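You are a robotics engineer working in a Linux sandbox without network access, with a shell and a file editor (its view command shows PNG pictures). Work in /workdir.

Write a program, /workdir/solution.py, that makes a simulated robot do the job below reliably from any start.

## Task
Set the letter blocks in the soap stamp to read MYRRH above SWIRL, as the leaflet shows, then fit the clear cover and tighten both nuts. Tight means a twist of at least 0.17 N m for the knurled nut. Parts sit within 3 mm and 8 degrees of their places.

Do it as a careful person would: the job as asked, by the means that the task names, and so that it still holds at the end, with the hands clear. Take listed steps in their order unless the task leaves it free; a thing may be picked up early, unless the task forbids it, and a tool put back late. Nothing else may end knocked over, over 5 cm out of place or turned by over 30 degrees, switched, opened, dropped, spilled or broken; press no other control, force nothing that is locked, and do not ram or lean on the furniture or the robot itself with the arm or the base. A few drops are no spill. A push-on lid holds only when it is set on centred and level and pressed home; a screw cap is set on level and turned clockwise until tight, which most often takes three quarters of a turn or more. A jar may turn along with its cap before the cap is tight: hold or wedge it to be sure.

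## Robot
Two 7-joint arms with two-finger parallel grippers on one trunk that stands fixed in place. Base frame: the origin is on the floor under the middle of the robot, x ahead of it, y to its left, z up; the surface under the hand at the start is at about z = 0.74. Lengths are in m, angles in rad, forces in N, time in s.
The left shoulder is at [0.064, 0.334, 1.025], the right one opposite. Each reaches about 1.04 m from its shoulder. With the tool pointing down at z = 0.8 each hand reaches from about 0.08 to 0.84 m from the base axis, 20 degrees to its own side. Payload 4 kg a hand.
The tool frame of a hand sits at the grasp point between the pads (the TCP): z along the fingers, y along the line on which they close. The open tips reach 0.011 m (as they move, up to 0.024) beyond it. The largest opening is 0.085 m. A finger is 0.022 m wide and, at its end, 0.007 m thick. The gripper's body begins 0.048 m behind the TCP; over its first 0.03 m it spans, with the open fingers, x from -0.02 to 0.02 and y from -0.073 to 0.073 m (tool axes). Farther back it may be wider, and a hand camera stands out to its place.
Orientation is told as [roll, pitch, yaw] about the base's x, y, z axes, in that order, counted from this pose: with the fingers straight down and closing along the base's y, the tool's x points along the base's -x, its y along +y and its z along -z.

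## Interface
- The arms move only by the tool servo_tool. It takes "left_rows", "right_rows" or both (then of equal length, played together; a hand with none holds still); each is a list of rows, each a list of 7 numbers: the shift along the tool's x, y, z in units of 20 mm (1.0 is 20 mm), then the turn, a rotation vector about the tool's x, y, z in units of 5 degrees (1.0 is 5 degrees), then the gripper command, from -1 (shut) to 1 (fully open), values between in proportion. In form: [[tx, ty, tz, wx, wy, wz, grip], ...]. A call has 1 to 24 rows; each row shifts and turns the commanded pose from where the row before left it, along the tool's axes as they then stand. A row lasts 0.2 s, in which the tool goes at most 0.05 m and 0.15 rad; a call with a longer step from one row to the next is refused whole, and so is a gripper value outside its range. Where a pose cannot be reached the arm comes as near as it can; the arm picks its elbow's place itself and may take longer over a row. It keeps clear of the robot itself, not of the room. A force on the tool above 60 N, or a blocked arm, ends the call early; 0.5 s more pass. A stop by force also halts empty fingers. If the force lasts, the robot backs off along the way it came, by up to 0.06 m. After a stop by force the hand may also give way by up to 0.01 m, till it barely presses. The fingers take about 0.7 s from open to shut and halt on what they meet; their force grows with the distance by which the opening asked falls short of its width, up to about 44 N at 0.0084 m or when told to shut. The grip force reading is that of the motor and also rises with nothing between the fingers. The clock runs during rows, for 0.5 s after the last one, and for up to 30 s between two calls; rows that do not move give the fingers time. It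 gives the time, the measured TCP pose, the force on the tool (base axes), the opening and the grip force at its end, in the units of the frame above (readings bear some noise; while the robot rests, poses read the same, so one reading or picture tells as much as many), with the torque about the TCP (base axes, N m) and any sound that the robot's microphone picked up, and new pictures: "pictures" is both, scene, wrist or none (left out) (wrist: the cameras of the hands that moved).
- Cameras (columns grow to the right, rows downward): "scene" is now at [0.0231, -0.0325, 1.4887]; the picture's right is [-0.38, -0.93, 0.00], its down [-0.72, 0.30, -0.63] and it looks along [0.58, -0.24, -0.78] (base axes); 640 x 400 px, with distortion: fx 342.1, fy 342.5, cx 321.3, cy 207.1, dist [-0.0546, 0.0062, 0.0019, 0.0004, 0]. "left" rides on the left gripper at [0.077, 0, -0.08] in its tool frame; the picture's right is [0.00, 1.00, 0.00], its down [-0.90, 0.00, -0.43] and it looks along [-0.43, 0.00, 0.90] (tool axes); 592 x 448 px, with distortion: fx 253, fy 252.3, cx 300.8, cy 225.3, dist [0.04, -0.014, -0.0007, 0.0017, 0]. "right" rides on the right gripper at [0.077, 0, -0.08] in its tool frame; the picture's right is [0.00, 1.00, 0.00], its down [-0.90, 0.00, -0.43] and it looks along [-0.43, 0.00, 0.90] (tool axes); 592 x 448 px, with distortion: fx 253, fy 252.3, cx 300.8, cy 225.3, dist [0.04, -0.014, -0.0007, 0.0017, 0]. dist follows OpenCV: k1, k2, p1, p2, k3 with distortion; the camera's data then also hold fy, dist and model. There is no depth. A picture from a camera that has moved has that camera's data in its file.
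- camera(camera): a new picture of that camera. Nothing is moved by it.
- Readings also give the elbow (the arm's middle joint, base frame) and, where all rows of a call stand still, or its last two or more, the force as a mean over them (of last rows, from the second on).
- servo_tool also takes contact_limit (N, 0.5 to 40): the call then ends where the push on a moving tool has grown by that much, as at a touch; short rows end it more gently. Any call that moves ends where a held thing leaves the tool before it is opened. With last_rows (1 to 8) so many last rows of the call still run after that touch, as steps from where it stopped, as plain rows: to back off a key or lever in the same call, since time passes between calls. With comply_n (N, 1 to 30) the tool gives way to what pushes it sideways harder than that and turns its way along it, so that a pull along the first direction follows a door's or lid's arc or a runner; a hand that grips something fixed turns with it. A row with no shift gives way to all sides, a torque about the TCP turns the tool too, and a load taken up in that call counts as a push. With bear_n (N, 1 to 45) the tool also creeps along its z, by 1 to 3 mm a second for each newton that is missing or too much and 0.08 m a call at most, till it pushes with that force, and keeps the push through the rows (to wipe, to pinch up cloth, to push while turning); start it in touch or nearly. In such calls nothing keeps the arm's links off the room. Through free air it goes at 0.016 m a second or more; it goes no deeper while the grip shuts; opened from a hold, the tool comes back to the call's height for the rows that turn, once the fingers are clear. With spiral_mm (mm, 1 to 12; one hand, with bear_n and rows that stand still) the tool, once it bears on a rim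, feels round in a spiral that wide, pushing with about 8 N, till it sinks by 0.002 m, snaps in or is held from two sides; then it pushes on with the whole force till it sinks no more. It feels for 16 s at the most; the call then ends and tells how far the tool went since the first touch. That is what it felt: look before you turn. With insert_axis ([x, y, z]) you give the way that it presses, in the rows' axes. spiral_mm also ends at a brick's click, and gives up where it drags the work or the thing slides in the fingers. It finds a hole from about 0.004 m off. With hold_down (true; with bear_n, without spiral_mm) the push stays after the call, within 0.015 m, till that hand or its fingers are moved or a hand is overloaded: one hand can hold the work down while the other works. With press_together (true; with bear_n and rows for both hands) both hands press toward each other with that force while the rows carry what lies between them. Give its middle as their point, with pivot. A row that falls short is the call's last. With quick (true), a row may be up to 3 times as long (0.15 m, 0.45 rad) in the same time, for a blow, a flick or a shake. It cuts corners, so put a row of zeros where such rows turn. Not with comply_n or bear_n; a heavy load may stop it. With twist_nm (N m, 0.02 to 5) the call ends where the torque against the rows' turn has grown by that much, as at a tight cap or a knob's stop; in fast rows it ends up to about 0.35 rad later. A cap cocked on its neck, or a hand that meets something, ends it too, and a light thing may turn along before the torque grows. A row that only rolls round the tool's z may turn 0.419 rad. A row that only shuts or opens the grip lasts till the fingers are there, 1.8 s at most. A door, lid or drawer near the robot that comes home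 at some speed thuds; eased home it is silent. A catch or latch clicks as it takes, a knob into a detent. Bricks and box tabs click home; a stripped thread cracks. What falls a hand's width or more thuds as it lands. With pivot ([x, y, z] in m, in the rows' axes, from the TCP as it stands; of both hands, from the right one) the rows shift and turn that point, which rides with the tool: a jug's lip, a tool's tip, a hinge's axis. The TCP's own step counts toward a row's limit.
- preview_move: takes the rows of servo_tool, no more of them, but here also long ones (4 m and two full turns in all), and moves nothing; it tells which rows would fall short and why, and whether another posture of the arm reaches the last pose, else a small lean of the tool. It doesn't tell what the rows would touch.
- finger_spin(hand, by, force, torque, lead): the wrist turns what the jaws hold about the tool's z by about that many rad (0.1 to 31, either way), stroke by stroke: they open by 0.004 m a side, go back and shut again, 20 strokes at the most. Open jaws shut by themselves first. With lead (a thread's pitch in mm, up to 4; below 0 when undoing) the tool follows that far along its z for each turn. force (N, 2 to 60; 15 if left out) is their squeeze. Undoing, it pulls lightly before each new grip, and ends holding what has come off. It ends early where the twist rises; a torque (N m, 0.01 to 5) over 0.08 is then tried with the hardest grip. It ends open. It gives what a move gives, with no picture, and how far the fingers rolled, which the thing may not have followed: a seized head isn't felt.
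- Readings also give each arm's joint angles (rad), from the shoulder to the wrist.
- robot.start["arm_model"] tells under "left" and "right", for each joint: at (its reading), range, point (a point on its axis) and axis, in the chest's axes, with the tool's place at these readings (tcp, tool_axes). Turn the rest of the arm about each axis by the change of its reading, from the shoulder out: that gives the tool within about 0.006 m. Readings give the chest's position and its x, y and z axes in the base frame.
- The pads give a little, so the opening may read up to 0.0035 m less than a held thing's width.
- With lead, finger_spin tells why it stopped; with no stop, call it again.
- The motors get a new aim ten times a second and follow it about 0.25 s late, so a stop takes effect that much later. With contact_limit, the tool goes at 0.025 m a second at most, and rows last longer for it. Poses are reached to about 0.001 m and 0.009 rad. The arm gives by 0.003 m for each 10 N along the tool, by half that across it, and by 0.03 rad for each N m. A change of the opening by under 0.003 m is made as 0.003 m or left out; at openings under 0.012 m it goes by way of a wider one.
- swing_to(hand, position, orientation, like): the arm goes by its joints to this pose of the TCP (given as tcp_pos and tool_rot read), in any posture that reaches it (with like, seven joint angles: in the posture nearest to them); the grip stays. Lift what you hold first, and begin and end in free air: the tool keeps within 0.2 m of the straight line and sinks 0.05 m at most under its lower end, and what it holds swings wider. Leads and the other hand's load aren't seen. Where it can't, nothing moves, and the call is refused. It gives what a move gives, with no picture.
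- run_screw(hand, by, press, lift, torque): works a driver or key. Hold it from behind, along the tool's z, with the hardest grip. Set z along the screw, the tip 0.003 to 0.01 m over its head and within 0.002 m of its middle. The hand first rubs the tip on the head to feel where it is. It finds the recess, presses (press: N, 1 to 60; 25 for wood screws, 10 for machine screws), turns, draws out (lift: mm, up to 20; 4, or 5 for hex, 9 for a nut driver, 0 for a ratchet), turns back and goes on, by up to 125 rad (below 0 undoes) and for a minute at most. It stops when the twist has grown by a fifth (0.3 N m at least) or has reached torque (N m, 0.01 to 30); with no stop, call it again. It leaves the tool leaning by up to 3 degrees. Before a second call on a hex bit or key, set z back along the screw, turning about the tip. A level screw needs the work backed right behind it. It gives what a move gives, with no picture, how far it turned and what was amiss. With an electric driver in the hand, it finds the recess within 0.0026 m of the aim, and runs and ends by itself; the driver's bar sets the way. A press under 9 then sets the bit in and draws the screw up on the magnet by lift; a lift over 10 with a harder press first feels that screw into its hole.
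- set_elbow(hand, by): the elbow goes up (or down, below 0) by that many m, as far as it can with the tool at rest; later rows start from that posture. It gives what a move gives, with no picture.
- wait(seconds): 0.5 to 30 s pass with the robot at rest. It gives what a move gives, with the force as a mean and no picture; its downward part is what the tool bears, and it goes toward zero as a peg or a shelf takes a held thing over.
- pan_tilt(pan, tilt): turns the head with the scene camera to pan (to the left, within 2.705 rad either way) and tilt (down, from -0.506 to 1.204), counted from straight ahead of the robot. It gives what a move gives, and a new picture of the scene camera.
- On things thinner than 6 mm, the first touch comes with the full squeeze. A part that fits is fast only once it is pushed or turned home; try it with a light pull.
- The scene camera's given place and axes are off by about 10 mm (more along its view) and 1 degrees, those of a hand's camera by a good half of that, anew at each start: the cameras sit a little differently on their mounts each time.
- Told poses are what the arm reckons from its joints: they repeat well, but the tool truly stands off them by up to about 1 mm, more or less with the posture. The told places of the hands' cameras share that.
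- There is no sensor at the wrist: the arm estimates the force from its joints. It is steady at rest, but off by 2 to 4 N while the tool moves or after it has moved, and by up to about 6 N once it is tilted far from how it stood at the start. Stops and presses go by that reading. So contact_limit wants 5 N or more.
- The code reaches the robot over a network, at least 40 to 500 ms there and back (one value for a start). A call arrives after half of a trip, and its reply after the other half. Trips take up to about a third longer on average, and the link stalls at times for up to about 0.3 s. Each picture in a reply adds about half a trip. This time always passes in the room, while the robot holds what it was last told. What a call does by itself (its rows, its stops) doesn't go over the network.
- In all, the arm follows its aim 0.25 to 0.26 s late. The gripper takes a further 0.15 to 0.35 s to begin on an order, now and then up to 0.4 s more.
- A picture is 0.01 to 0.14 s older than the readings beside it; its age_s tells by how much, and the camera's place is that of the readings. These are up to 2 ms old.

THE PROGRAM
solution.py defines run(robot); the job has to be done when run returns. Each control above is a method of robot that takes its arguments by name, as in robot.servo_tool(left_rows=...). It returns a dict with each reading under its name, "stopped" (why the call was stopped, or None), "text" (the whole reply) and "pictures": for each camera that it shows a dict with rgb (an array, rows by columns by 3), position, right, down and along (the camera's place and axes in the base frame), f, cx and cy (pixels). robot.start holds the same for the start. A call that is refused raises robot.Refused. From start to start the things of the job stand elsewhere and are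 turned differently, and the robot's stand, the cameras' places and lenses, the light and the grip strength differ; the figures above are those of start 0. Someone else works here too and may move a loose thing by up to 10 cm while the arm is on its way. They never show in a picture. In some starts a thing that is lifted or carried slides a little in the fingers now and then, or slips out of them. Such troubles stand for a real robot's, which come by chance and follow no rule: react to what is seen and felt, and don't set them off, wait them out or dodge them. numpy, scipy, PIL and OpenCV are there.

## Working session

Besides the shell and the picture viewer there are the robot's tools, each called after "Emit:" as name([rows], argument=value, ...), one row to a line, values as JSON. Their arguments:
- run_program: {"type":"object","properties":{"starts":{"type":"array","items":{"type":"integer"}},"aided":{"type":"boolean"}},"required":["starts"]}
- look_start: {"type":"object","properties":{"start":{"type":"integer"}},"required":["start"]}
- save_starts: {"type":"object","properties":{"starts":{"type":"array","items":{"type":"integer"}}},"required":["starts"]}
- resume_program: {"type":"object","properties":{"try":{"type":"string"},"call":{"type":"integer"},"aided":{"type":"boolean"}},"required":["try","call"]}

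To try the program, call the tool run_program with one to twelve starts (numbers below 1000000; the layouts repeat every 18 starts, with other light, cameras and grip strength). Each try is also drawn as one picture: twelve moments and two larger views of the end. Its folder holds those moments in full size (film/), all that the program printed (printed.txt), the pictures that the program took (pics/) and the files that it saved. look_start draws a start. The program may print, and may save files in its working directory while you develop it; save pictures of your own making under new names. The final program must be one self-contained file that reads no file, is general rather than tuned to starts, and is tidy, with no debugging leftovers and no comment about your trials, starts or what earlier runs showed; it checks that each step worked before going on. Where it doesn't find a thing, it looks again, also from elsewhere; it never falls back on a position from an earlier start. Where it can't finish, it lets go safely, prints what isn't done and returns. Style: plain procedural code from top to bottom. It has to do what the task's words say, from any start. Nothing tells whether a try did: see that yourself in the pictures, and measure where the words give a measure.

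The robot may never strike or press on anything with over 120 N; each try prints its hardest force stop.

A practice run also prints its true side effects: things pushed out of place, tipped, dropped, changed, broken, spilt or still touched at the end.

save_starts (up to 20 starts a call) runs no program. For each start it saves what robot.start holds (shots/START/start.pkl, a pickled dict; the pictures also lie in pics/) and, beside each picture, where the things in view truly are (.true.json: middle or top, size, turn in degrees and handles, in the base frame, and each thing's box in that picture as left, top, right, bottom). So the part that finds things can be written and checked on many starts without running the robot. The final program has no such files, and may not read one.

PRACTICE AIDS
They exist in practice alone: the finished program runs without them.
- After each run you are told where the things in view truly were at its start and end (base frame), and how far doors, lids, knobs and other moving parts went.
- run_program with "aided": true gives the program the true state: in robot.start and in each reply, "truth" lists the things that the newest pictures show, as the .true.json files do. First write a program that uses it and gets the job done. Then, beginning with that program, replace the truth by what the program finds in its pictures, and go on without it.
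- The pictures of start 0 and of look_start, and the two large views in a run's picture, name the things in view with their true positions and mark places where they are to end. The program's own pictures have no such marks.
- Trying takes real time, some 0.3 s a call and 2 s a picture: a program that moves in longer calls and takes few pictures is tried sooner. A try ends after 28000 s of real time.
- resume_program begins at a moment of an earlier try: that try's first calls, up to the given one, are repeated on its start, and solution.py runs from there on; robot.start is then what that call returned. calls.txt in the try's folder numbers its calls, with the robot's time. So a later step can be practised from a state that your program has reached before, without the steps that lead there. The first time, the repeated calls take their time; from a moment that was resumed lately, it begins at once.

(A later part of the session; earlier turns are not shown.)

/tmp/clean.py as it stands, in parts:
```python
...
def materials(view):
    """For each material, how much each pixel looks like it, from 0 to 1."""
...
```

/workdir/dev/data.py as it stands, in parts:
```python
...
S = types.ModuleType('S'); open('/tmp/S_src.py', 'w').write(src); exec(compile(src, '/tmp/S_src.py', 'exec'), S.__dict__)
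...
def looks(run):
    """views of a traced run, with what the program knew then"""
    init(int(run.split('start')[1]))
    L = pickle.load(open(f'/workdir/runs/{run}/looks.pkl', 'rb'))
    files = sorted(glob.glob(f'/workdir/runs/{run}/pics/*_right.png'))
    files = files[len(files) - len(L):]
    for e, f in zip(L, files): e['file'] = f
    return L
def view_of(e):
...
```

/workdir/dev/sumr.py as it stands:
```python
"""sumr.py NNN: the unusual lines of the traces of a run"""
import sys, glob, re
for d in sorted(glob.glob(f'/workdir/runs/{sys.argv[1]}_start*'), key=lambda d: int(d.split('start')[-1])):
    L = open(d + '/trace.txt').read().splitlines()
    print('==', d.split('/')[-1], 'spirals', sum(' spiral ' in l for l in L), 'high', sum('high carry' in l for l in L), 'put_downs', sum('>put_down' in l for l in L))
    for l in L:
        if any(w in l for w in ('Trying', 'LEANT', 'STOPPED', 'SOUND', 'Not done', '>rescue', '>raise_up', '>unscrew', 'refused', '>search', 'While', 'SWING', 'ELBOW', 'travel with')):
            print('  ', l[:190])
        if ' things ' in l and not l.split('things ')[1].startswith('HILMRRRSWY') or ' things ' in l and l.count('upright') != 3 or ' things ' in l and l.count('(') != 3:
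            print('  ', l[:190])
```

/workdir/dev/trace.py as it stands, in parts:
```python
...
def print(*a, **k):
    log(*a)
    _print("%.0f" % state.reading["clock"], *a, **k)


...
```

Emit:
run_program(starts=[82,118,136,91,101,75,140,124])

```text
start 82: the program ran to its end; ended at 310 s after 199 calls; force stops 0; side effects: none; picture: runs/053_start82/film.png
truly, at the start (base frame, m): stamp body middle [0.668, -0.225, 0.768], turned -85.0 degrees; letter m block middle [0.661, 0.082, 0.754], turned -22.0 degrees; letter y block middle [0.573, -0.256, 0.754], turned 165.0 degrees; letter r block middle [0.84, -0.174, 0.754], turned -127.0 degrees; letter r block middle [0.553, -0.171, 0.754], turned 179.0 degrees; letter h block middle [0.529, 0.062, 0.754], turned -170.0 degrees; letter s block middle [0.602, -0.425, 0.754], turned 49.0 degrees; letter w block middle [0.545, -0.462, 0.754], turned 46.0 degrees; letter i block middle [0.655, -0.337, 0.754], turned -153.0 degrees; letter r block middle [0.718, -0.593, 0.754], turned 27.0 degrees; letter l block middle [0.773, -0.081, 0.754], turned -64.0 degrees; stamp cover middle [0.763, -0.25, 0.755], turned -87.0 degrees; knurled nut middle [0.476, -0.057, 0.748], turned 168.0 degrees; knurled nut middle [0.847, -0.096, 0.748], turned -94.0 degrees; letter u block middle [0.66, -0.432, 0.759], turned -90.0 degrees; letter holder middle [0.688, -0.455, 0.748], turned -90.0 degrees
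truly, at the end (base frame, m): stamp body middle [0.668, -0.226, 0.768], turned -85.0 degrees; letter m block middle [0.684, -0.191, 0.76], turned -85.0 degrees; letter y block middle [0.685, -0.208, 0.76], turned -85.0 degrees; letter r block middle [0.84, -0.174, 0.754], turned -127.0 degrees; letter r block middle [0.56, -0.164, 0.747], turned 135.0 degrees; letter h block middle [0.529, 0.062, 0.754], turned -170.0 degrees; letter s block middle [0.602, -0.425, 0.754], turned 49.0 degrees; letter w block middle [0.545, -0.462, 0.754], turned 46.0 degrees; letter i block middle [0.655, -0.337, 0.754], turned -153.0 degrees; letter r block middle [0.718, -0.593, 0.754], turned 27.0 degrees; letter l block middle [0.773, -0.081, 0.754], turned -64.0 degrees; stamp cover middle [0.763, -0.25, 0.755], turned -87.0 degrees; knurled nut middle [0.476, -0.057, 0.748], turned 168.0 degrees; knurled nut middle [0.847, -0.096, 0.748], turned -94.0 degrees; fresh bar of swirled soap middle [0.12, -0.646, 0.966], turned 180.0 degrees; spacer ring middle [0.596, 0.22, 0.745], turned -90.0 degrees
168 Trying again to set R in socket 3: the part slipped out of the fingers.
305 Not done, as a block was not found. Still to do: set R in socket 3, and the steps after it.

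start 118: the program ran to its end; ended at 1321 s after 492 calls; force stops 0; side effects: none; picture: runs/053_start118/film.png
truly, at the start (base frame, m): stamp body middle [0.668, -0.226, 0.768], turned -85.0 degrees; letter m block middle [0.661, 0.082, 0.754], turned -22.0 degrees; letter y block middle [0.573, -0.256, 0.754], turned 165.0 degrees; letter r block middle [0.84, -0.175, 0.754], turned -127.0 degrees; letter r block middle [0.553, -0.171, 0.754], turned 179.0 degrees; letter h block middle [0.529, 0.062, 0.754], turned -170.0 degrees; letter s block middle [0.602, -0.425, 0.754], turned 49.0 degrees; letter w block middle [0.544, -0.463, 0.754], turned 46.0 degrees; letter i block middle [0.655, -0.337, 0.754], turned -153.0 degrees; letter r block middle [0.718, -0.593, 0.754], turned 27.0 degrees; letter l block middle [0.773, -0.082, 0.754], turned -64.0 degrees; stamp cover middle [0.763, -0.25, 0.755], turned -87.0 degrees; knurled nut middle [0.476, -0.057, 0.748], turned 168.0 degrees; knurled nut middle [0.847, -0.096, 0.748], turned -94.0 degrees; letter u block middle [0.66, -0.432, 0.759], turned -90.0 degrees; letter t block middle [0.66, -0.386, 0.759], turned -90.0 degrees
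truly, at the end (base frame, m): stamp body middle [0.384, -0.22, 0.768], turned -90.0 degrees; letter m block middle [0.402, -0.187, 0.76], turned -90.0 degrees; letter y block middle [0.402, -0.203, 0.76], turned -90.0 degrees; letter r block middle [0.402, -0.237, 0.76], turned -90.0 degrees; letter r block middle [0.402, -0.22, 0.76], turned -90.0 degrees; letter h block middle [0.402, -0.253, 0.76], turned -90.0 degrees; letter s block middle [0.366, -0.187, 0.76], turned -90.0 degrees; letter w block middle [0.366, -0.204, 0.76], turned -90.0 degrees; letter i block middle [0.366, -0.22, 0.76], turned -90.0 degrees; letter r block middle [0.366, -0.236, 0.76], turned -90.0 degrees; letter l block middle [0.366, -0.253, 0.76], turned -90.0 degrees; stamp cover middle [0.384, -0.219, 0.79], turned -90.0 degrees; knurled nut middle [0.384, -0.162, 0.791], turned 165.0 degrees; knurled nut middle [0.385, -0.278, 0.791], turned 48.0 degrees; fresh bar of swirled soap middle [0.12, -0.646, 0.966], turned 180.0 degrees; spacer ring middle [0.596, 0.22, 0.745], turned -90.0 degrees
116 Trying again to set M in socket 1: the part slipped out of the fingers.
165 Trying again to set Y in socket 2: the part slipped out of the fingers.
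282 Trying again to set R in socket 3: the part slipped out of the fingers.
410 Trying again to set H in socket 5: the part slipped out of the fingers.
481 Trying again to set W in socket 7: the part slipped out of the fingers.
563 Trying again to set R in socket 9: the part slipped out of the fingers.
1045 Trying again to tighten nut 2: the part slipped out of the fingers.
1313 Done: the stamp reads MYRRH above SWIRL, the cover is on and both nuts are tight.

start 136: the program ran to its end; ended at 1325 s after 404 calls; force stops 0; side effects: none; picture: runs/053_start136/film.png
truly, at the start (base frame, m): stamp body middle [0.668, -0.226, 0.768], turned -85.0 degrees; letter m block middle [0.661, 0.082, 0.754], turned -22.0 degrees; letter y block middle [0.573, -0.256, 0.754], turned 165.0 degrees; letter r block middle [0.84, -0.175, 0.754], turned -127.0 degrees; letter r block middle [0.553, -0.171, 0.754], turned 179.0 degrees; letter h block middle [0.529, 0.062, 0.754], turned -170.0 degrees; letter s block middle [0.602, -0.425, 0.754], turned 49.0 degrees; letter w block middle [0.544, -0.463, 0.754], turned 46.0 degrees; letter i block middle [0.655, -0.337, 0.754], turned -153.0 degrees; letter r block middle [0.718, -0.593, 0.754], turned 27.0 degrees; letter l block middle [0.773, -0.082, 0.754], turned -64.0 degrees; stamp cover middle [0.763, -0.25, 0.755], turned -87.0 degrees; knurled nut middle [0.476, -0.057, 0.748], turned 168.0 degrees; knurled nut middle [0.847, -0.096, 0.748], turned -94.0 degrees; letter u block middle [0.66, -0.432, 0.759], turned -90.0 degrees; letter t block middle [0.66, -0.386, 0.759], turned -90.0 degrees
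truly, at the end (base frame, m): stamp body middle [0.386, -0.22, 0.768], turned -90.0 degrees; letter m block middle [0.403, -0.187, 0.76], turned -90.0 degrees; letter y block middle [0.404, -0.203, 0.76], turned -90.0 degrees; letter r block middle [0.404, -0.236, 0.76], turned -90.0 degrees; letter r block middle [0.404, -0.22, 0.76], turned -90.0 degrees; letter h block middle [0.404, -0.253, 0.76], turned -89.0 degrees; letter s block middle [0.368, -0.187, 0.76], turned -90.0 degrees; letter w block middle [0.368, -0.204, 0.76], turned -90.0 degrees; letter i block middle [0.368, -0.22, 0.76], turned -90.0 degrees; letter r block middle [0.368, -0.236, 0.76], turned -90.0 degrees; letter l block middle [0.368, -0.253, 0.76], turned -90.0 degrees; stamp cover middle [0.386, -0.219, 0.79], turned -90.0 degrees; knurled nut middle [0.386, -0.162, 0.791], turned 168.0 degrees; knurled nut middle [0.386, -0.278, 0.791], turned 14.0 degrees; spacer ring middle [0.596, 0.22, 0.745], turned -90.0 degrees; spacer ring middle [0.591, 0.163, 0.745], turned -90.0 degrees
291 Trying again to set H in socket 5: the fingers did not close on the part as they should.
425 Trying again to set I in socket 8: the part slipped out of the fingers.
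550 Trying again to set L in socket 10: the part slipped out of the fingers.
1016 Trying again to tighten nut 2: the part slipped out of the fingers.
1042 Trying again to tighten nut 2: the part slipped out of the fingers.
1316 Done: the stamp reads MYRRH above SWIRL, the cover is on and both nuts are tight.

start 91: the program ran to its end; ended at 1737 s after 585 calls; force stops 0; side effects: none; picture: runs/053_start91/film.png
truly, at the start (base frame, m): stamp body middle [0.468, -0.24, 0.768], turned 95.0 degrees; letter m block middle [0.56, -0.121, 0.754], turned 136.0 degrees; letter y block middle [0.685, -0.684, 0.754], turned 77.0 degrees; letter r block middle [0.719, -0.559, 0.754], turned -5.0 degrees; letter r block middle [0.601, -0.336, 0.754], turned -168.0 degrees; letter h block middle [0.73, -0.046, 0.754], turned 128.0 degrees; letter s block middle [0.822, -0.54, 0.754], turned 93.0 degrees; letter w block middle [0.533, -0.379, 0.754], turned 51.0 degrees; letter i block middle [0.759, -0.182, 0.754], turned -97.0 degrees; letter r block middle [0.534, -0.561, 0.754], turned -149.0 degrees; letter l block middle [0.758, -0.117, 0.754], turned 105.0 degrees; stamp cover middle [0.705, -0.277, 0.755], turned -1.0 degrees; knurled nut middle [0.731, -0.402, 0.748], turned -133.0 degrees; knurled nut middle [0.513, -0.61, 0.748], turned -62.0 degrees; letter u block middle [0.61, -0.482, 0.759], turned -90.0 degrees; letter t block middle [0.61, -0.436, 0.759], turned -90.0 degrees
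truly, at the end (base frame, m): stamp body middle [0.384, -0.222, 0.768], turned 90.0 degrees; letter m block middle [0.402, -0.189, 0.76], turned -91.0 degrees; letter y block middle [0.402, -0.206, 0.76], turned -91.0 degrees; letter r block middle [0.366, -0.238, 0.76], turned -90.0 degrees; letter r block middle [0.402, -0.222, 0.76], turned -90.0 degrees; letter h block middle [0.402, -0.255, 0.76], turned -90.0 degrees; letter s block middle [0.366, -0.189, 0.76], turned -91.0 degrees; letter w block middle [0.366, -0.205, 0.76], turned -90.0 degrees; letter i block middle [0.366, -0.222, 0.76], turned -90.0 degrees; letter r block middle [0.402, -0.238, 0.76], turned -90.0 degrees; letter l block middle [0.366, -0.254, 0.76], turned -90.0 degrees; stamp cover middle [0.385, -0.221, 0.79], turned -90.0 degrees; knurled nut middle [0.384, -0.164, 0.791], turned -134.0 degrees; knurled nut middle [0.384, -0.28, 0.791], turned 101.0 degrees; spacer ring middle [0.546, 0.17, 0.745], turned -90.0 degrees; letter t block middle [0.61, -0.436, 0.759], turned -90.0 degrees
278 Trying again to set H in socket 5: the fingers did not close on the part as they should.
346 Trying again to set H in socket 5: the part slipped out of the fingers.
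574 Trying again to set W in socket 7: the part slipped out of the fingers.
628 Trying again to set I in socket 8: the part slipped out of the fingers.
779 Trying again to set R in socket 9: the part slipped out of the fingers.
860 Trying again to set L in socket 10: the part slipped out of the fingers.
959 Trying again to set L in socket 10: the part slipped out of the fingers.
1450 Trying again to tighten nut 2: the part slipped out of the fingers.
1727 Done: the stamp reads MYRRH above SWIRL, the cover is on and both nuts are tight.

start 101: the program ran to its end; ended at 1245 s after 447 calls; force stops 0; side effects: none; picture: runs/053_start101/film.png
truly, at the start (base frame, m): stamp body middle [0.588, -0.3, 0.768], turned -90.0 degrees; letter m block middle [0.744, -0.122, 0.754], turned 21.0 degrees; letter y block middle [0.787, -0.312, 0.754], turned 67.0 degrees; letter r block middle [0.648, -0.295, 0.754], turned -9.0 degrees; letter r block middle [0.481, -0.298, 0.754], turned 63.0 degrees; letter h block middle [0.472, -0.091, 0.754], turned 177.0 degrees; letter s block middle [0.751, -0.474, 0.754], turned 2.0 degrees; letter w block middle [0.55, -0.621, 0.754], turned -32.0 degrees; letter i block middle [0.546, -0.46, 0.754], turned -147.0 degrees; letter r block middle [0.796, -0.252, 0.754], turned 152.0 degrees; letter l block middle [0.505, -0.181, 0.754], turned 100.0 degrees; stamp cover middle [0.713, -0.3, 0.755], turned -87.0 degrees; knurled nut middle [0.784, -0.168, 0.748], turned -74.0 degrees; knurled nut middle [0.552, -0.407, 0.748], turned -43.0 degrees; letter u block middle [0.61, -0.482, 0.759], turned -90.0 degrees; letter t block middle [0.61, -0.436, 0.759], turned -90.0 degrees
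truly, at the end (base frame, m): stamp body middle [0.386, -0.22, 0.768], turned -90.0 degrees; letter m block middle [0.404, -0.186, 0.76], turned -90.0 degrees; letter y block middle [0.404, -0.203, 0.76], turned -90.0 degrees; letter r block middle [0.405, -0.219, 0.76], turned -90.0 degrees; letter r block middle [0.405, -0.236, 0.76], turned -89.0 degrees; letter h block middle [0.404, -0.253, 0.76], turned -90.0 degrees; letter s block middle [0.368, -0.186, 0.76], turned -90.0 degrees; letter w block middle [0.368, -0.203, 0.76], turned -90.0 degrees; letter i block middle [0.369, -0.219, 0.76], turned -90.0 degrees; letter r block middle [0.369, -0.236, 0.76], turned -90.0 degrees; letter l block middle [0.369, -0.253, 0.76], turned -90.0 degrees; stamp cover middle [0.386, -0.22, 0.79], turned -90.0 degrees; knurled nut middle [0.387, -0.278, 0.791], turned 135.0 degrees; knurled nut middle [0.386, -0.162, 0.791], turned -45.0 degrees; letter t block middle [0.61, -0.436, 0.759], turned -90.0 degrees; spacer ring middle [0.546, 0.17, 0.745], turned -90.0 degrees
204 Trying again to set R in socket 3: the part slipped out of the fingers.
286 Trying again to set H in socket 5: the part slipped out of the fingers.
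376 Trying again to set W in socket 7: the part slipped out of the fingers.
476 Trying again to set R in socket 9: the part slipped out of the fingers.
520 Trying again to set L in socket 10: the part slipped out of the fingers.
1238 Done: the stamp reads MYRRH above SWIRL, the cover is on and both nuts are tight.

start 75: the program ran to its end; ended at 1796 s after 678 calls; force stops 0; side effects: none; picture: runs/053_start75/film.png
truly, at the start (base frame, m): stamp body middle [0.478, -0.341, 0.768], turned 89.0 degrees; letter m block middle [0.711, -0.241, 0.754], turned 90.0 degrees; letter y block middle [0.677, -0.639, 0.754], turned 177.0 degrees; letter r block middle [0.45, -0.615, 0.754], turned 135.0 degrees; letter r block middle [0.711, -0.487, 0.754], turned 169.0 degrees; letter h block middle [0.467, -0.233, 0.754], turned 122.0 degrees; letter s block middle [0.736, -0.632, 0.754], turned 83.0 degrees; letter w block middle [0.427, -0.449, 0.754], turned 57.0 degrees; letter i block middle [0.698, -0.087, 0.754], turned 127.0 degrees; letter r block middle [0.386, -0.454, 0.754], turned -163.0 degrees; letter l block middle [0.372, -0.146, 0.754], turned 140.0 degrees; stamp cover middle [0.646, -0.36, 0.755], turned -88.0 degrees; knurled nut middle [0.408, -0.091, 0.748], turned 178.0 degrees; knurled nut middle [0.796, -0.586, 0.748], turned -83.0 degrees; letter u block middle [0.56, -0.532, 0.759], turned -90.0 degrees; letter a block middle [0.616, -0.076, 0.759], turned -90.0 degrees
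truly, at the end (base frame, m): stamp body middle [0.386, -0.219, 0.768], turned 90.0 degrees; letter m block middle [0.403, -0.187, 0.76], turned -90.0 degrees; letter y block middle [0.403, -0.203, 0.76], turned -90.0 degrees; letter r block middle [0.404, -0.236, 0.76], turned -90.0 degrees; letter r block middle [0.367, -0.236, 0.76], turned -90.0 degrees; letter h block middle [0.404, -0.252, 0.76], turned -90.0 degrees; letter s block middle [0.368, -0.186, 0.76], turned -90.0 degrees; letter w block middle [0.367, -0.203, 0.76], turned -90.0 degrees; letter i block middle [0.367, -0.219, 0.76], turned -90.0 degrees; letter r block middle [0.403, -0.22, 0.76], turned -90.0 degrees; letter l block middle [0.367, -0.253, 0.76], turned -90.0 degrees; stamp cover middle [0.386, -0.219, 0.79], turned -90.0 degrees; knurled nut middle [0.386, -0.161, 0.791], turned 150.0 degrees; knurled nut middle [0.386, -0.277, 0.791], turned 82.0 degrees; letter t block middle [0.56, -0.486, 0.759], turned -90.0 degrees; dowelled rail middle [0.578, 0.27, 0.799], turned -90.0 degrees
106 Trying again to set M in socket 1: the part slipped out of the fingers.
172 Trying again to set M in socket 1: the part slipped out of the fingers.
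308 Trying again to set Y in socket 2: the part slipped out of the fingers.
366 Trying again to set R in socket 3: the part slipped out of the fingers.
485 Trying again to set R in socket 4: the part slipped out of the fingers.
539 Trying again to set H in socket 5: the part slipped out of the fingers.
623 Trying again to set S in socket 6: the part slipped out of the fingers.
707 Trying again to set I in socket 8: the part slipped out of the fingers.
802 Trying again to set I in socket 8: the part slipped out of the fingers.
966 Trying again to set L in socket 10: the part slipped out of the fingers.
1164 Trying again to tighten nut 1: the part slipped out of the fingers.
1517 Trying again to tighten nut 2: the part slipped out of the fingers.
1788 Done: the stamp reads MYRRH above SWIRL, the cover is on and both nuts are tight.

start 140: the program ran to its end; ended at 1428 s after 498 calls; force stops 0; side effects: none; picture: runs/053_start140/film.png
truly, at the start (base frame, m): stamp body middle [0.486, -0.232, 0.768], turned 51.0 degrees; letter m block middle [0.511, -0.337, 0.754], turned -25.0 degrees; letter y block middle [0.548, -0.359, 0.754], turned -12.0 degrees; letter r block middle [0.535, -0.455, 0.754], turned 54.0 degrees; letter r block middle [0.788, -0.598, 0.754], turned 171.0 degrees; letter h block middle [0.72, -0.244, 0.754], turned -160.0 degrees; letter s block middle [0.521, -0.616, 0.754], turned 53.0 degrees; letter w block middle [0.739, -0.674, 0.754], turned 23.0 degrees; letter i block middle [0.674, -0.009, 0.754], turned -65.0 degrees; letter r block middle [0.508, -0.671, 0.754], turned -128.0 degrees; letter l block middle [0.719, -0.07, 0.754], turned 8.0 degrees; stamp cover middle [0.669, -0.353, 0.755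], turned 144.0 degrees; knurled nut middle [0.784, -0.382, 0.748], turned 73.0 degrees; knurled nut middle [0.729, -0.542, 0.748], turned -152.0 degrees; letter u block middle [0.61, -0.532, 0.759], turned -90.0 degrees; letter t block middle [0.61, -0.486, 0.759], turned -90.0 degrees
truly, at the end (base frame, m): stamp body middle [0.387, -0.221, 0.768], turned 91.0 degrees; letter m block middle [0.404, -0.188, 0.76], turned -89.0 degrees; letter y block middle [0.405, -0.204, 0.76], turned -89.0 degrees; letter r block middle [0.405, -0.221, 0.76], turned -89.0 degrees; letter r block middle [0.369, -0.238, 0.76], turned -89.0 degrees; letter h block middle [0.405, -0.254, 0.76], turned -89.0 degrees; letter s block middle [0.368, -0.188, 0.76], turned -89.0 degrees; letter w block middle [0.368, -0.205, 0.76], turned -89.0 degrees; letter i block middle [0.369, -0.221, 0.76], turned -89.0 degrees; letter r block middle [0.405, -0.237, 0.76], turned -89.0 degrees; letter l block middle [0.369, -0.254, 0.76], turned -90.0 degrees; stamp cover middle [0.387, -0.22, 0.79], turned -89.0 degrees; knurled nut middle [0.386, -0.163, 0.791], turned 55.0 degrees; knurled nut middle [0.387, -0.279, 0.791], turned 20.0 degrees; letter t block middle [0.61, -0.486, 0.759], turned -90.0 degrees; dowelled rail middle [0.628, 0.27, 0.799], turned -90.0 degrees
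100 Trying again to set M in socket 1: the part slipped out of the fingers.
218 Trying again to set R in socket 4: the part slipped out of the fingers.
371 Trying again to set H in socket 5: the part slipped out of the fingers.
488 Trying again to set W in socket 7: the part slipped out of the fingers.
609 Trying again to set R in socket 9: the part slipped out of the fingers.
688 Trying again to set L in socket 10: the part slipped out of the fingers.
834 Trying again to tighten nut 1: the part slipped out of the fingers.
1419 Done: the stamp reads MYRRH above SWIRL, the cover is on and both nuts are tight.

start 124: the program ran to its end; ended at 1286 s after 433 calls; force stops 0; side effects: none; picture: runs/053_start124/film.png
truly, at the start (base frame, m): stamp body middle [0.579, -0.259, 0.768], turned -97.0 degrees; letter m block middle [0.551, -0.098, 0.754], turned 48.0 degrees; letter y block middle [0.558, -0.477, 0.754], turned 76.0 degrees; letter r block middle [0.635, -0.613, 0.754], turned 110.0 degrees; letter r block middle [0.477, -0.304, 0.754], turned -29.0 degrees; letter h block middle [0.721, -0.014, 0.754], turned 82.0 degrees; letter s block middle [0.487, -0.486, 0.754], turned 84.0 degrees; letter w block middle [0.425, -0.351, 0.754], turned -106.0 degrees; letter i block middle [0.751, -0.457, 0.754], turned 85.0 degrees; letter r block middle [0.497, -0.233, 0.754], turned 162.0 degrees; letter l block middle [0.738, -0.053, 0.754], turned -167.0 degrees; stamp cover middle [0.714, -0.26, 0.755], turned -94.0 degrees; knurled nut middle [0.739, -0.121, 0.748], turned -96.0 degrees; knurled nut middle [0.685, -0.606, 0.748], turned -66.0 degrees; letter n block middle [0.61, -0.068, 0.759], turned -90.0 degrees; letter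 o block middle [0.61, -0.114, 0.759], turned -90.0 degrees
truly, at the end (base frame, m): stamp body middle [0.385, -0.22, 0.768], turned -90.0 degrees; letter m block middle [0.403, -0.187, 0.76], turned -90.0 degrees; letter y block middle [0.403, -0.204, 0.76], turned -90.0 degrees; letter r block middle [0.367, -0.236, 0.76], turned -90.0 degrees; letter r block middle [0.403, -0.237, 0.76], turned -90.0 degrees; letter h block middle [0.403, -0.253, 0.76], turned -90.0 degrees; letter s block middle [0.367, -0.187, 0.76], turned -90.0 degrees; letter w block middle [0.367, -0.203, 0.76], turned -90.0 degrees; letter i block middle [0.367, -0.22, 0.76], turned -90.0 degrees; letter r block middle [0.403, -0.22, 0.76], turned -90.0 degrees; letter l block middle [0.367, -0.253, 0.76], turned -90.0 degrees; stamp cover middle [0.385, -0.219, 0.79], turned -91.0 degrees; knurled nut middle [0.385, -0.162, 0.791], turned -100.0 degrees; knurled nut middle [0.385, -0.278, 0.791], turned 79.0 degrees; spacer ring middle [0.546, 0.22, 0.745], turned -90.0 degrees; letter u block middle [0.61, -0.432, 0.759], turned -90.0 degrees
126 Trying again to set Y in socket 2: the part slipped out of the fingers.
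188 Trying again to set R in socket 3: the part slipped out of the fingers.
274 Trying again to set R in socket 4: the part slipped out of the fingers.
423 Trying again to set S in socket 6: the part slipped out of the fingers.
540 Trying again to set R in socket 9: the part slipped out of the fingers.
1005 Trying again to tighten nut 2: the part slipped out of the fingers.
1278 Done: the stamp reads MYRRH above SWIRL, the cover is on and both nuts are tight.
```

```bash
cd /workdir && python3 dev/sumr.py 053 | grep -v "Trying again.*slipped\|>raise_up\|travel with\|SOUND\|find_stamp\|held thing left" | cut -c1-200 | head -60; awk '$1>160' runs/053_start82/trace.txt | cut -c1-200 | head -70
```

```text
== 053_start75 spirals 0 high 1 put_downs 15
     376.2 >rescue ('block', array([ 0.446, -0.385,  0.869]))
     377.8 >rescue ('block', array([ 0.446, -0.385,  0.869]))
     379.9 >rescue ('block', array([ 0.446, -0.385,  0.869]))
     381.8 >search ('gather', array([ 0.446, -0.385,  0.869]))
== 053_start82 spirals 0 high 0 put_downs 1
     178.8 >rescue ('block', array([ 0.579, -0.18 ,  0.835]))
     180.1 >rescue ('block', array([ 0.579, -0.18 ,  0.835]))
     181.8 >rescue ('block', array([ 0.579, -0.18 ,  0.835]))
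     183.6 >search ('gather', array([ 0.579, -0.18 ,  0.835]))
     194.6 >rescue ('block', array([ 0.579, -0.18 ,  0.835]))
     196.4 >rescue ('block', array([ 0.579, -0.18 ,  0.835]))
     198.2 >rescue ('block', array([ 0.579, -0.18 ,  0.835]))
     200.0 >search ('gather', array([ 0.579, -0.18 ,  0.835]))
     211.1 >rescue ('block', array([ 0.579, -0.18 ,  0.835]))
     212.8 >rescue ('block', array([ 0.579, -0.18 ,  0.835]))
     214.5 >rescue ('block', array([ 0.579, -0.18 ,  0.835]))
     216.2 >search ('gather', array([ 0.579, -0.18 ,  0.835]))
     227.3 >rescue ('block', array([ 0.579, -0.18 ,  0.835]))
     229.1 >rescue ('block', array([ 0.579, -0.18 ,  0.835]))
     230.9 >rescue ('block', array([ 0.579, -0.18 ,  0.835]))
     232.8 >search ('gather', array([ 0.579, -0.18 ,  0.835]))
     243.9 >rescue ('block', array([ 0.579, -0.18 ,  0.835]))
     245.6 >rescue ('block', array([ 0.579, -0.18 ,  0.835]))
     247.7 >rescue ('block', array([ 0.579, -0.18 ,  0.835]))
     249.5 >search ('gather', array([ 0.579, -0.18 ,  0.835]))
     260.9 >rescue ('block', array([ 0.579, -0.18 ,  0.835]))
     262.8 >rescue ('block', array([ 0.579, -0.18 ,  0.835]))
     264.6 >rescue ('block', array([ 0.579, -0.18 ,  0.835]))
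     266.5 >search ('gather', array([ 0.579, -0.18 ,  0.835]))
     277.8 >rescue ('block', array([ 0.579, -0.18 ,  0.835]))
     279.5 >rescue ('block', array([ 0.579, -0.18 ,  0.835]))
     281.4 >rescue ('block', array([ 0.579, -0.18 ,  0.835]))
     283.3 >search ('gather', array([ 0.579, -0.18 ,  0.835]))
     294.4 >rescue ('block', array([ 0.579, -0.18 ,  0.835]))
     296.1 >rescue ('block', array([ 0.579, -0.18 ,  0.835]))
     297.9 >rescue ('block', array([ 0.579, -0.18 ,  0.835]))
     299.6 >search ('gather', array([ 0.579, -0.18 ,  0.835]))
     305.2 Not done, as a block was not found. Still to do: set R in socket 3, and the steps after it.
== 053_start91 spirals 2 high 0 put_downs 15
     278.3 Trying again to set H in socket 5: the fingers did not close on the part as they should.
     355.9 >rescue ('block', array([ 0.527, -0.221,  0.841]))
== 053_start101 spirals 0 high 0 put_downs 8
== 053_start118 spirals 1 high 0 put_downs 9
== 053_start124 spirals 0 high 0 put_downs 6
== 053_start136 spirals 2 high 0 put_downs 6
     291.0 Trying again to set H in socket 5: the fingers did not close on the part as they should.
== 053_start140 spirals 2 high 1 put_downs 8
  164.0 FORCED DROP block [ 0.572 -0.176  0.805] rel [-54. -90.  35.]
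  167.9 Trying again to set R in socket 3: the part slipped out of the fingers.
  174.5 nut [ 0.4776 -0.0572  0.756 ] upright 0 [0.94, 0.72, 0.7, 0.67]
  174.5 >search ('find_stamp', array([ 0.669, -0.226,  0.758]))
  176.8 >set_block R
  178.8 refit 1.0 [0.0002 0.0004]
  178.8 check 2 None
  178.8 >rescue ('block', array([ 0.579, -0.18 ,  0.835]))
  180.1 nut [ 0.4776 -0.0577  0.756 ] upright 0 [0.94, 0.75, 0.73, 0.67]
  180.1 check 0 None
  180.1 check 1 None
  180.1 stray [ 0.56  -0.166  0.774] 0.25
  180.1 >rescue ('block', array([ 0.579, -0.18 ,  0.835]))
  181.8 nut [ 0.4777 -0.0579  0.756 ] upright 0 [0.92, 0.74, 0.71, 0.67]
  181.8 check 0 None
  181.8 check 1 None
  181.8 stray [ 0.56  -0.166  0.774] 0.24
  181.8 >rescue ('block', array([ 0.579, -0.18 ,  0.835]))
  183.6 nut [ 0.4777 -0.0578  0.756 ] upright 0 [0.92, 0.74, 0.7, 0.66]
  183.6 check 0 None
  183.6 check 1 None
  183.6 stray [ 0.56  -0.166  0.774] 0.24
  183.6 >search ('gather', array([ 0.579, -0.18 ,  0.835]))
  185.3 nut [ 0.4777 -0.0577  0.756 ] upright 0 [0.93, 0.74, 0.7, 0.66]
  189.1 nut [ 0.4772 -0.0567  0.756 ] upright 0 [1.1, 0.82, 0.92, 0.68]
  189.1 >raise_up block  face [ 0.5564 -0.1591  0.749 ] 136 s0.94
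  192.9 nut [ 0.4776 -0.057   0.756 ] upright 0 [1.04, 0.7, 0.75, 0.68]
  194.6 nut [ 0.4772 -0.0573  0.756 ] upright 0 [1.05, 0.67, 0.76, 0.72]
  194.6 >rescue ('block', array([ 0.579, -0.18 ,  0.835]))
  196.4 nut [ 0.4776 -0.0575  0.756 ] upright 0 [0.93, 0.73, 0.71, 0.66]
  196.4 check 0 None
  196.4 check 1 None
  196.4 stray [ 0.56  -0.166  0.774] 0.25
  196.4 >rescue ('block', array([ 0.579, -0.18 ,  0.835]))
  198.2 nut [ 0.4776 -0.0576  0.756 ] upright 0 [0.92, 0.73, 0.7, 0.67]
  198.2 check 0 None
  198.2 check 1 None
  198.2 stray [ 0.56  -0.166  0.774] 0.24
  198.2 >rescue ('block', array([ 0.579, -0.18 ,  0.835]))
  200.0 nut [ 0.4776 -0.0576  0.756 ] upright 0 [0.93, 0.74, 0.7, 0.66]
  200.0 check 0 None
  200.0 check 1 None
  200.0 stray [ 0.56  -0.166  0.774] 0.24
  200.0 >search ('gather', array([ 0.579, -0.18 ,  0.835]))
  201.8 nut [ 0.4776 -0.0577  0.756 ] upright 0 [0.94, 0.74, 0.71, 0.66]
  205.5 nut [ 0.4774 -0.0566  0.756 ] upright 0 [1.1, 0.82, 0.92, 0.64]
  205.5 >raise_up block  face [ 0.5569 -0.1588  0.749 ] 136 s0.94
  209.4 nut [ 0.4775 -0.0576  0.756 ] upright 0 [1.04, 0.7, 0.77, 0.72]
  211.1 nut [ 0.4772 -0.0574  0.756 ] upright 0 [1.04, 0.68, 0.73, 0.72]
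  211.1 >rescue ('block', array([ 0.579, -0.18 ,  0.835]))
  212.8 nut [ 0.4774 -0.0571  0.756 ] upright 0 [0.95, 0.68, 0.7, 0.65]
  212.8 check 0 None
  212.8 check 1 None
  212.8 stray [ 0.56  -0.166  0.774] 0.24
  212.8 >rescue ('block', array([ 0.579, -0.18 ,  0.835]))
  214.5 nut [ 0.4774 -0.0571  0.756 ] upright 0 [0.93, 0.68, 0.68, 0.65]
  214.5 check 0 None
  214.5 check 1 None
  214.5 stray [ 0.56  -0.166  0.774] 0.24
  214.5 >rescue ('block', array([ 0.579, -0.18 ,  0.835]))
  216.2 nut [ 0.4774 -0.0571  0.756 ] upright 0 [0.94, 0.69, 0.66, 0.65]
  216.2 check 0 None
  216.2 check 1 None
  216.2 stray [ 0.56  -0.166  0.774] 0.24
  216.2 >search ('gather', array([ 0.579, -0.18 ,  0.835]))
  218.0 nut [ 0.4774 -0.0571  0.756 ] upright 0 [0.94, 0.69, 0.69, 0.65]
  221.7 nut [ 0.4775 -0.0567  0.756 ] upright 0 [1.1, 0.82, 0.92, 0.66]
  221.7 >raise_up block  face [ 0.5566 -0.1592  0.749 ] 137 s0.94
  225.6 nut [ 0.4777 -0.0572  0.756 ] upright 0 [1.03, 0.7, 0.75, 0.7]
  227.3 nut [ 0.4773 -0.0574  0.756 ] upright 0 [1.04, 0.68, 0.72, 0.72]
```

```bash
cd /workdir && sed -n 1,148p src/p2.py; sed -n 36,82p src/p4.py; sed -n 196,252p src/p4.py; sed -n 30,70p src/p3.py
```

```text
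# ---------------------------------------------------------------- pictures

def aim_view(view, errors):
    """The view with the camera where it truly is, given these errors of its told place."""
    position, axes = view["told"]
    turn = Rotation.from_rotvec(errors[3:6]).as_matrix()
    return {**view, "position": position + state.camera_offset + axes @ errors[:3] - errors[6] * UP,
            "axes": axes @ turn}


def make_view(picture, blinds):
    """A picture with its camera and the solids that block its sight; the bare table is 1 in each colour."""
    told_axes = np.stack([picture["right"], picture["down"], picture["along"]], 1)
    view = aim_view({"rgb": picture["rgb"].astype(np.float32), "blinds": blinds,
                     "told": (np.array(picture["position"]), Rotation.from_matrix(told_axes).as_matrix()),
                     "focal": np.array([picture["f"], picture["fy"]]),
                     "centre": np.array([picture["cx"], picture["cy"]]),
                     "dist": np.array(picture["dist"], float)}, state.errors)
    pixels = project(view, plane_grid(0.24, 0.42, 0.004) + [0.55, -0.3, TABLE]).reshape(-1, 2)
    pixels = pixels[in_picture(view, pixels)].astype(int)
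    colours = view["rgb"][pixels[:, 1], pixels[:, 0]] if len(pixels) > 200 else view["rgb"].reshape(-1, 3)
    light = colours.mean(1)
    grey = (np.ptp(colours, axis=1) < 0.25 * light) & (light > 0.5 * np.percentile(light, 80))
    view["rgb"] /= np.median(colours[grey] if grey.any() else colours, axis=0).clip(1)
    return view


def look():
    """A view from the right hand, along with where the tool's reading puts the camera's mount."""
    picture = state.robot.camera(camera="right")["pictures"]["right"]
    blinds = [to_base(tool_place(), solid) for solid in finger_solids(opening())]
    if flat_distance(tool_place("left")[0], tool_place()[0]) < 0.2:
        blinds += [to_base(tool_place("left"), solid) for solid in finger_solids(opening("left"))]
    if state.load:
        solids = [to_base(tool_place(), solid) for solid in state.load.solids]
        blinds += solids[:1] if state.load.thing.kind == "cover" else solids
    return {**make_view(picture, blinds), "mount": to_base(tool_place(), CAMERA_MOUNT) + height_error()}


def project(view, points):
    local = (np.asarray(points) - view["position"]) @ view["axes"]
    depth = np.maximum(local[..., 2], 0.005)
    x, y = local[..., 0] / depth, local[..., 1] / depth
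    k1, k2, p1, p2, k3 = view["dist"]
    r2 = np.minimum(x * x + y * y, 3.0)
    radial = 1 + r2 * (k1 + r2 * (k2 + r2 * k3))
    bent = np.stack([x * radial + 2 * p1 * x * y + p2 * (r2 + 2 * x * x),
                     y * radial + 2 * p2 * x * y + p1 * (r2 + 2 * y * y)], -1)
    return bent * view["focal"] + view["centre"]


def on_level(view, pixel, z):
    """Where the ray through this pixel meets the level z."""
    bent = (np.asarray(pixel, float) - view["centre"]) / view["focal"]
    straight = cv2.undistortPoints(bent.reshape(1, 1, 2), np.eye(3), view["dist"]).ravel()
    ray = view["axes"] @ np.r_[straight, 1.0]
    return view["position"] + ray * (z - view["position"][2]) / min(ray[2], -0.05)


def in_picture(view, pixels, margin=2):
    rows, columns = view["rgb"].shape[:2]
    return ((pixels >= margin) & (pixels <= np.array([columns, rows]) - 1 - margin)).all(-1)


def sample(image, pixels):
    return map_coordinates(image, [pixels[..., 1], pixels[..., 0]], order=1, mode="nearest")


def plane_grid(half_length, half_width, cell):
    """Points of the local x-y plane, as the pixels of a picture with x to the right and y up."""
    columns, rows = round(half_length / cell), round(half_width / cell)
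    x, y = np.meshgrid(np.arange(-columns, columns + 1), np.arange(rows, -rows - 1, -1))
    return np.stack([x, y, 0 * x], -1) * cell


def remap(image, pixels):
    return cv2.remap(image, pixels.astype(np.float32), None, cv2.INTER_LINEAR)


def rectify(view, image, points):
    return remap(image, project(view, points))


def smooth(image, sigma):
    return cv2.GaussianBlur(image.astype(np.float32), (0, 0), sigma)


def closed(image, size):
    """The image with its dark gaps, up to this many pixels wide, filled in."""
    return cv2.morphologyEx(image, cv2.MORPH_CLOSE, np.ones((size, size), np.uint8))


def tealness(view):
    red, green, blue = cv2.split(view["rgb"])
    return smooth((green + blue) / 2 - red, 0.7)


def materials(view):
    """For each material, how much each pixel looks like it, from 0 to 1."""
    if "materials" not in view:
        red, green, blue = cv2.split(smooth(view["rgb"], 0.8))
        light = (red + green + blue) / 3
        warm, ruddy = (red - blue) / (light + 0.1), (red - green) / (light + 0.1)
        grey = ramp(-np.abs(warm), -0.09, -0.05) * ramp(light, 0.45, 0.6) + 1e-3
        relative = light * smooth(grey, 18) / smooth(grey * light, 18).clip(1e-4)
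        around = closed(np.minimum(light, 1.1), 61) + 1e-3
        wood = ramp(ruddy, 0.12, 0.3) * ramp(warm, 0.2, 0.4)
        sallow = ramp(warm - 1.2 * ruddy, 0.03, 0.09) * ramp(warm, 0.07, 0.15) * ramp(light, 0.2, 0.3)
        bright = ramp(relative, 1.12, 1.28) * ramp(warm, -0.16, -0.11)
        neutral = ramp(-np.maximum(np.abs(warm), np.abs(ruddy)), -0.2, -0.12)
        view["materials"] = {
            "teal": ramp(-warm, 0.15, 0.35) * ramp(light, 0.1, 0.2),
            "wood": wood,
            "cream": closed(np.maximum(sallow, bright) * ramp(-ruddy, -0.16, -0.1), 9),
            "dark": ramp(-light / around, -0.7, -0.6) * neutral,
            "dim": ramp(-light / around, -0.84, -0.76) * neutral,
            "darkness": -np.log(view["rgb"].mean(2) + 0.15)}
    return view["materials"]


def ramp(values, low, high):
    return ((values - low) / (high - low)).clip(0, 1)


def finger_solids(width):
    """Convex pieces, in the tool frame, that enclose the fingers."""
    tip, inner = tip_reach(width), width / 2
    pad = box((-0.0115, 0.0115), (inner, inner + 0.009), (tip - 0.038, tip))
    link = np.vstack([box((-0.016, 0.016), (inner, inner + 0.024), (tip - 0.05, tip - 0.033)),
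                      box((-0.02, 0.02), (0.003, 0.075), (-0.06,))])
    return [pad, link, pad * [1, -1, 1], link * [1, -1, 1]]


def solids_mask(view, solids, grow=0):
    """The pixels that these convex solids cover."""
    mask = np.zeros(view["rgb"].shape[:2], np.uint8)
    for solid in solids:
        corners = np.round(project(view, solid).clip(-3000, 3000) * 8).astype(np.int32)
        cv2.fillConvexPoly(mask, cv2.convexHull(corners), 1, shift=3)
    return cv2.dilate(mask, np.ones((2 * grow + 1,) * 2, np.uint8))


def hidden_mask(view, solids=()):
    """The pixels behind the fingers, their load or these solids."""
    return solids_mask(view, view["blinds"], 4) | solids_mask(view, solids, 2)


# ---------------------------------------------------------------- fitting outlines to edges
    score, place = match_face(view, place, letter, 1.5 * MM, range(-8, 9, 2))
    return make_thing("block", place, score, letter) if score > 0.82 else None


def small_spots(view, image, level, least, most_area):
    """The small spots where the image stands out by more than least: middle and heading of each."""
    image = cv2.morphologyEx(smooth(image, 0.8), cv2.MORPH_TOPHAT, np.ones((17, 17), np.uint8))
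    mask = image > np.maximum(least, 0.55 * cv2.dilate(image, np.ones((5, 5), np.uint8)))
    _, labels, stats, middles = cv2.connectedComponentsWithStats((mask & (hidden_mask(view) == 0)).astype(np.uint8))
    spots = []
    for label in range(1, len(stats)):
        point = on_level(view, middles[label], level)
        pixel_size = (point - view["position"]) @ view["axes"][:, 2] / view["focal"][0]
        if stats[label, 4] >= 5 and stats[label, 4] * pixel_size ** 2 < most_area and in_range(view, point):
            along = np.linalg.eigh(np.cov(np.nonzero(labels == label)[::-1]))[1][:, 1]
            spots.append((point, heading(on_level(view, middles[label] + along, level) - point)))
    return spots


def in_range(view, point):
    """Whether the camera is near enough and steep enough over this point to tell what stands there."""
    height = view["position"][2] - point[2]
    return flat_distance(point, view["position"]) < min(1.15 * height, 0.22) and not behind_leaflet(view, point)


def find_upright_blocks(view):
    red, green, _ = cv2.split(view["rgb"])
    redness = (red - green).clip(0) / cv2.dilate(smooth(green, 1), np.ones((7, 7), np.uint8)).clip(0.5)
    blocks = []
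    for bar, yaw in small_spots(view, redness, TABLE + BLOCK_HEIGHT, 0.09, 70 * MM ** 2):
        for axes in (about_z(yaw), about_z(yaw + math.pi)):
            blocks.append(read_block(view, (bar + BAR_OFFSET * axes[:, 1], axes)))
    return strongest([block for block in blocks if block])


def best_of(things):
    return max(things, key=lambda thing: thing.score)


def strongest(things):
    """Of things that claim the same spot, only the one that matches best."""
    kept = []
    for thing in sorted(things, key=lambda thing: -thing.score):
        if all(flat_distance(thing.place[0], other.place[0]) > 12 * MM for other in kept):
            kept.append(thing)
    return kept

            covers.append(make_thing("cover", score > 0.8 and fit_plate(view, place), score))
    return [cover for cover in covers if cover.place]


def own_place(thing):
    """The place of a thing's top. The place that is kept of a fallen part is level, amid its head or knurl."""
    if thing.rest == "upright":
        return thing.place
    lean, turn = np.radians(RESTS[thing.kind][thing.rest])
    axes = thing.place[1] @ about_y(lean) @ about_z(turn)
    return thing.place[0] + (HEAD_HEIGHT if thing.kind == "block" else KNURL_HEIGHT) / 2 * axes[:, 2], axes


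def solids_of(thing):
    """Convex pieces that make up a thing."""
    if thing.kind == "body":
        return ([body_slab(thing.place, BODY_HEIGHT)] + body_solids(thing.place)
                + (cover_solids(cover_place(thing.place))[1:] if state.covered else []))
    return {"nut": nut_solids, "cover": cover_solids}.get(thing.kind, block_solids)(own_place(thing))


def on_the_table(thing):
    return moved(thing, raised(thing.place, TABLE - np.vstack(solids_of(thing))[:, 2].min()))


def corners_of(thing, tipping=np.eye(3)):
    """The corners of a thing in the axes of its own place, tipped so."""
    return np.vstack(solids_of(moved(thing, (np.zeros(3), tipping))))


def match_outline(view, block, reach, turns):
    """The block where, near its place, its outline best fits what looks like its material."""
    place = block.place
    for cell, reach, turns in ((1.5 * MM, reach, turns), (0.5 * MM, 2 * MM, range(-12, 13, 3))):
        score, place = best_match(view, materials(view)["cream"], lambda place: silhouette(
            view, place, [(solid, 1) for solid in solids_of(moved(block, place))], 0.03, 0.024, cell),
            place, reach, np.radians(turns), cell)
    return make_thing("block", place, score, rest=block.rest)


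def find_fallen_blocks(view, known):
    """The blocks in sight that have fallen over on the table, apart from the known solids."""
    blocks = []
    for place in patches(view, "cream", TABLE + 10 * MM, 1.5e-4, 1.3e-3, known):
        if in_sight(view, place[0]):
            guesses = [on_the_table(make_thing("block", place, rest=rest)) for rest in RESTS["block"]]
            blocks.append(best_of(match_outline(view, guess, 9 * MM, range(0, 360, 15)) for guess in guesses))
    return [block for block in blocks if block.score > (0.88 if block.rest == "top" else 0.81)]


def in_sight(view, point):
    """Whether a block or nut at this point of the table would show in this view."""
    foot = np.r_[point[:2], TABLE]
    return (in_range(view, foot + 1.3 * BLOCK_HEIGHT * UP) and flat_distance(foot, view["position"]) < 0.19
            and fully_seen(view, [foot + drum(17 * MM, (0, BLOCK_HEIGHT), 8)]))


    return scores[best], (results[best][1], about_z(turn) @ guess[1])


def silhouette(view, place, parts, half_length, half_width, cell):
    """Convex parts, each with its shade, drawn where the camera sees them on the level of place."""
    canvas = np.zeros(plane_grid(half_length, half_width, cell).shape[:2], np.uint8)
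    middle = np.array(canvas.shape[::-1]) // 2
    eye = to_local(place, view["position"])
    for solid, shade in parts:
        rays = to_local(place, solid) - eye
        flat = eye[:2] - rays[:, :2] * eye[2] / np.minimum(rays[:, 2:], -0.01)
        corners = np.round((flat * [1, -1] / cell + middle) * 16).astype(np.int32)
        cv2.fillConvexPoly(canvas, cv2.convexHull(corners), 255 * shade, cv2.LINE_AA, 4)
    return smooth(canvas / 255, 1.0)


def patches(view, material, level, least_area, most_area, known=()):
    """The patches of a material that have such an area, as places on this level with x along their length.

    What lies behind the known solids is left out.
    """
    cell = 1.5 * MM
    below = np.r_[on_level(view, view["centre"] - [0, 60], level)[:2], level]
    half = min(0.32, 1.3 * (view["position"][2] - level))
    grid = plane_grid(half, half, cell) + below
    mask = (rectify(view, materials(view)[material] * (1 - hidden_mask(view, known)), grid) > 0.5).astype(np.uint8)
    mask = cv2.morphologyEx(closed(mask, 3), cv2.MORPH_OPEN, np.ones((3, 3), np.uint8))
    _, labels, stats, _ = cv2.connectedComponentsWithStats(mask)
    found = [grid[labels == label] for label in range(1, len(stats))
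             if least_area < stats[label, 4] * cell ** 2 < most_area]
    return [(points.mean(0), about_z(heading(np.linalg.eigh(np.cov(points.T))[1][:, 2])))
            for points in found if not behind_leaflet(view, points.mean(0))]


def fully_seen(view, solids):
    """Whether these solids lie within the picture, and not behind the fingers."""
    inside = in_picture(view, project(view, np.vstack(solids))).all()
    return inside and not (solids_mask(view, solids) & hidden_mask(view)).any()


# ---------------------------------------------------------------- the leaflets
```

```bash
cd /workdir/dev && cat > t79.py <<'E'
from data import *
import cv2
L=looks('053_start82')
tiles=[]
for t in (180.1,187.2,189.1,191.0,192.9):
    e=min(L,key=lambda e:abs(e['clock']-t)); v=view_of(e); print(e['clock'],e['who'],e['file'])
    if t in (180.1,189.1,191.0):
        img=cv2.imread(e['file']); m=S.materials(v)['cream']
        tiles.append(np.hstack([img,cv2.cvtColor((m*255).astype(np.uint8),cv2.COLOR_GRAY2BGR)]))
cv2.imwrite('/tmp/v.png',np.vstack(tiles))
E
python3 t79.py
```

```text
180.1 look_over<rescue /workdir/runs/053_start82/pics/115_right.png
185.3 look_over<search /workdir/runs/053_start82/pics/121_right.png
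189.1 search<inner /workdir/runs/053_start82/pics/124_right.png
189.1 search<inner /workdir/runs/053_start82/pics/124_right.png
192.9 look_over<look_at /workdir/runs/053_start82/pics/126_right.png
```

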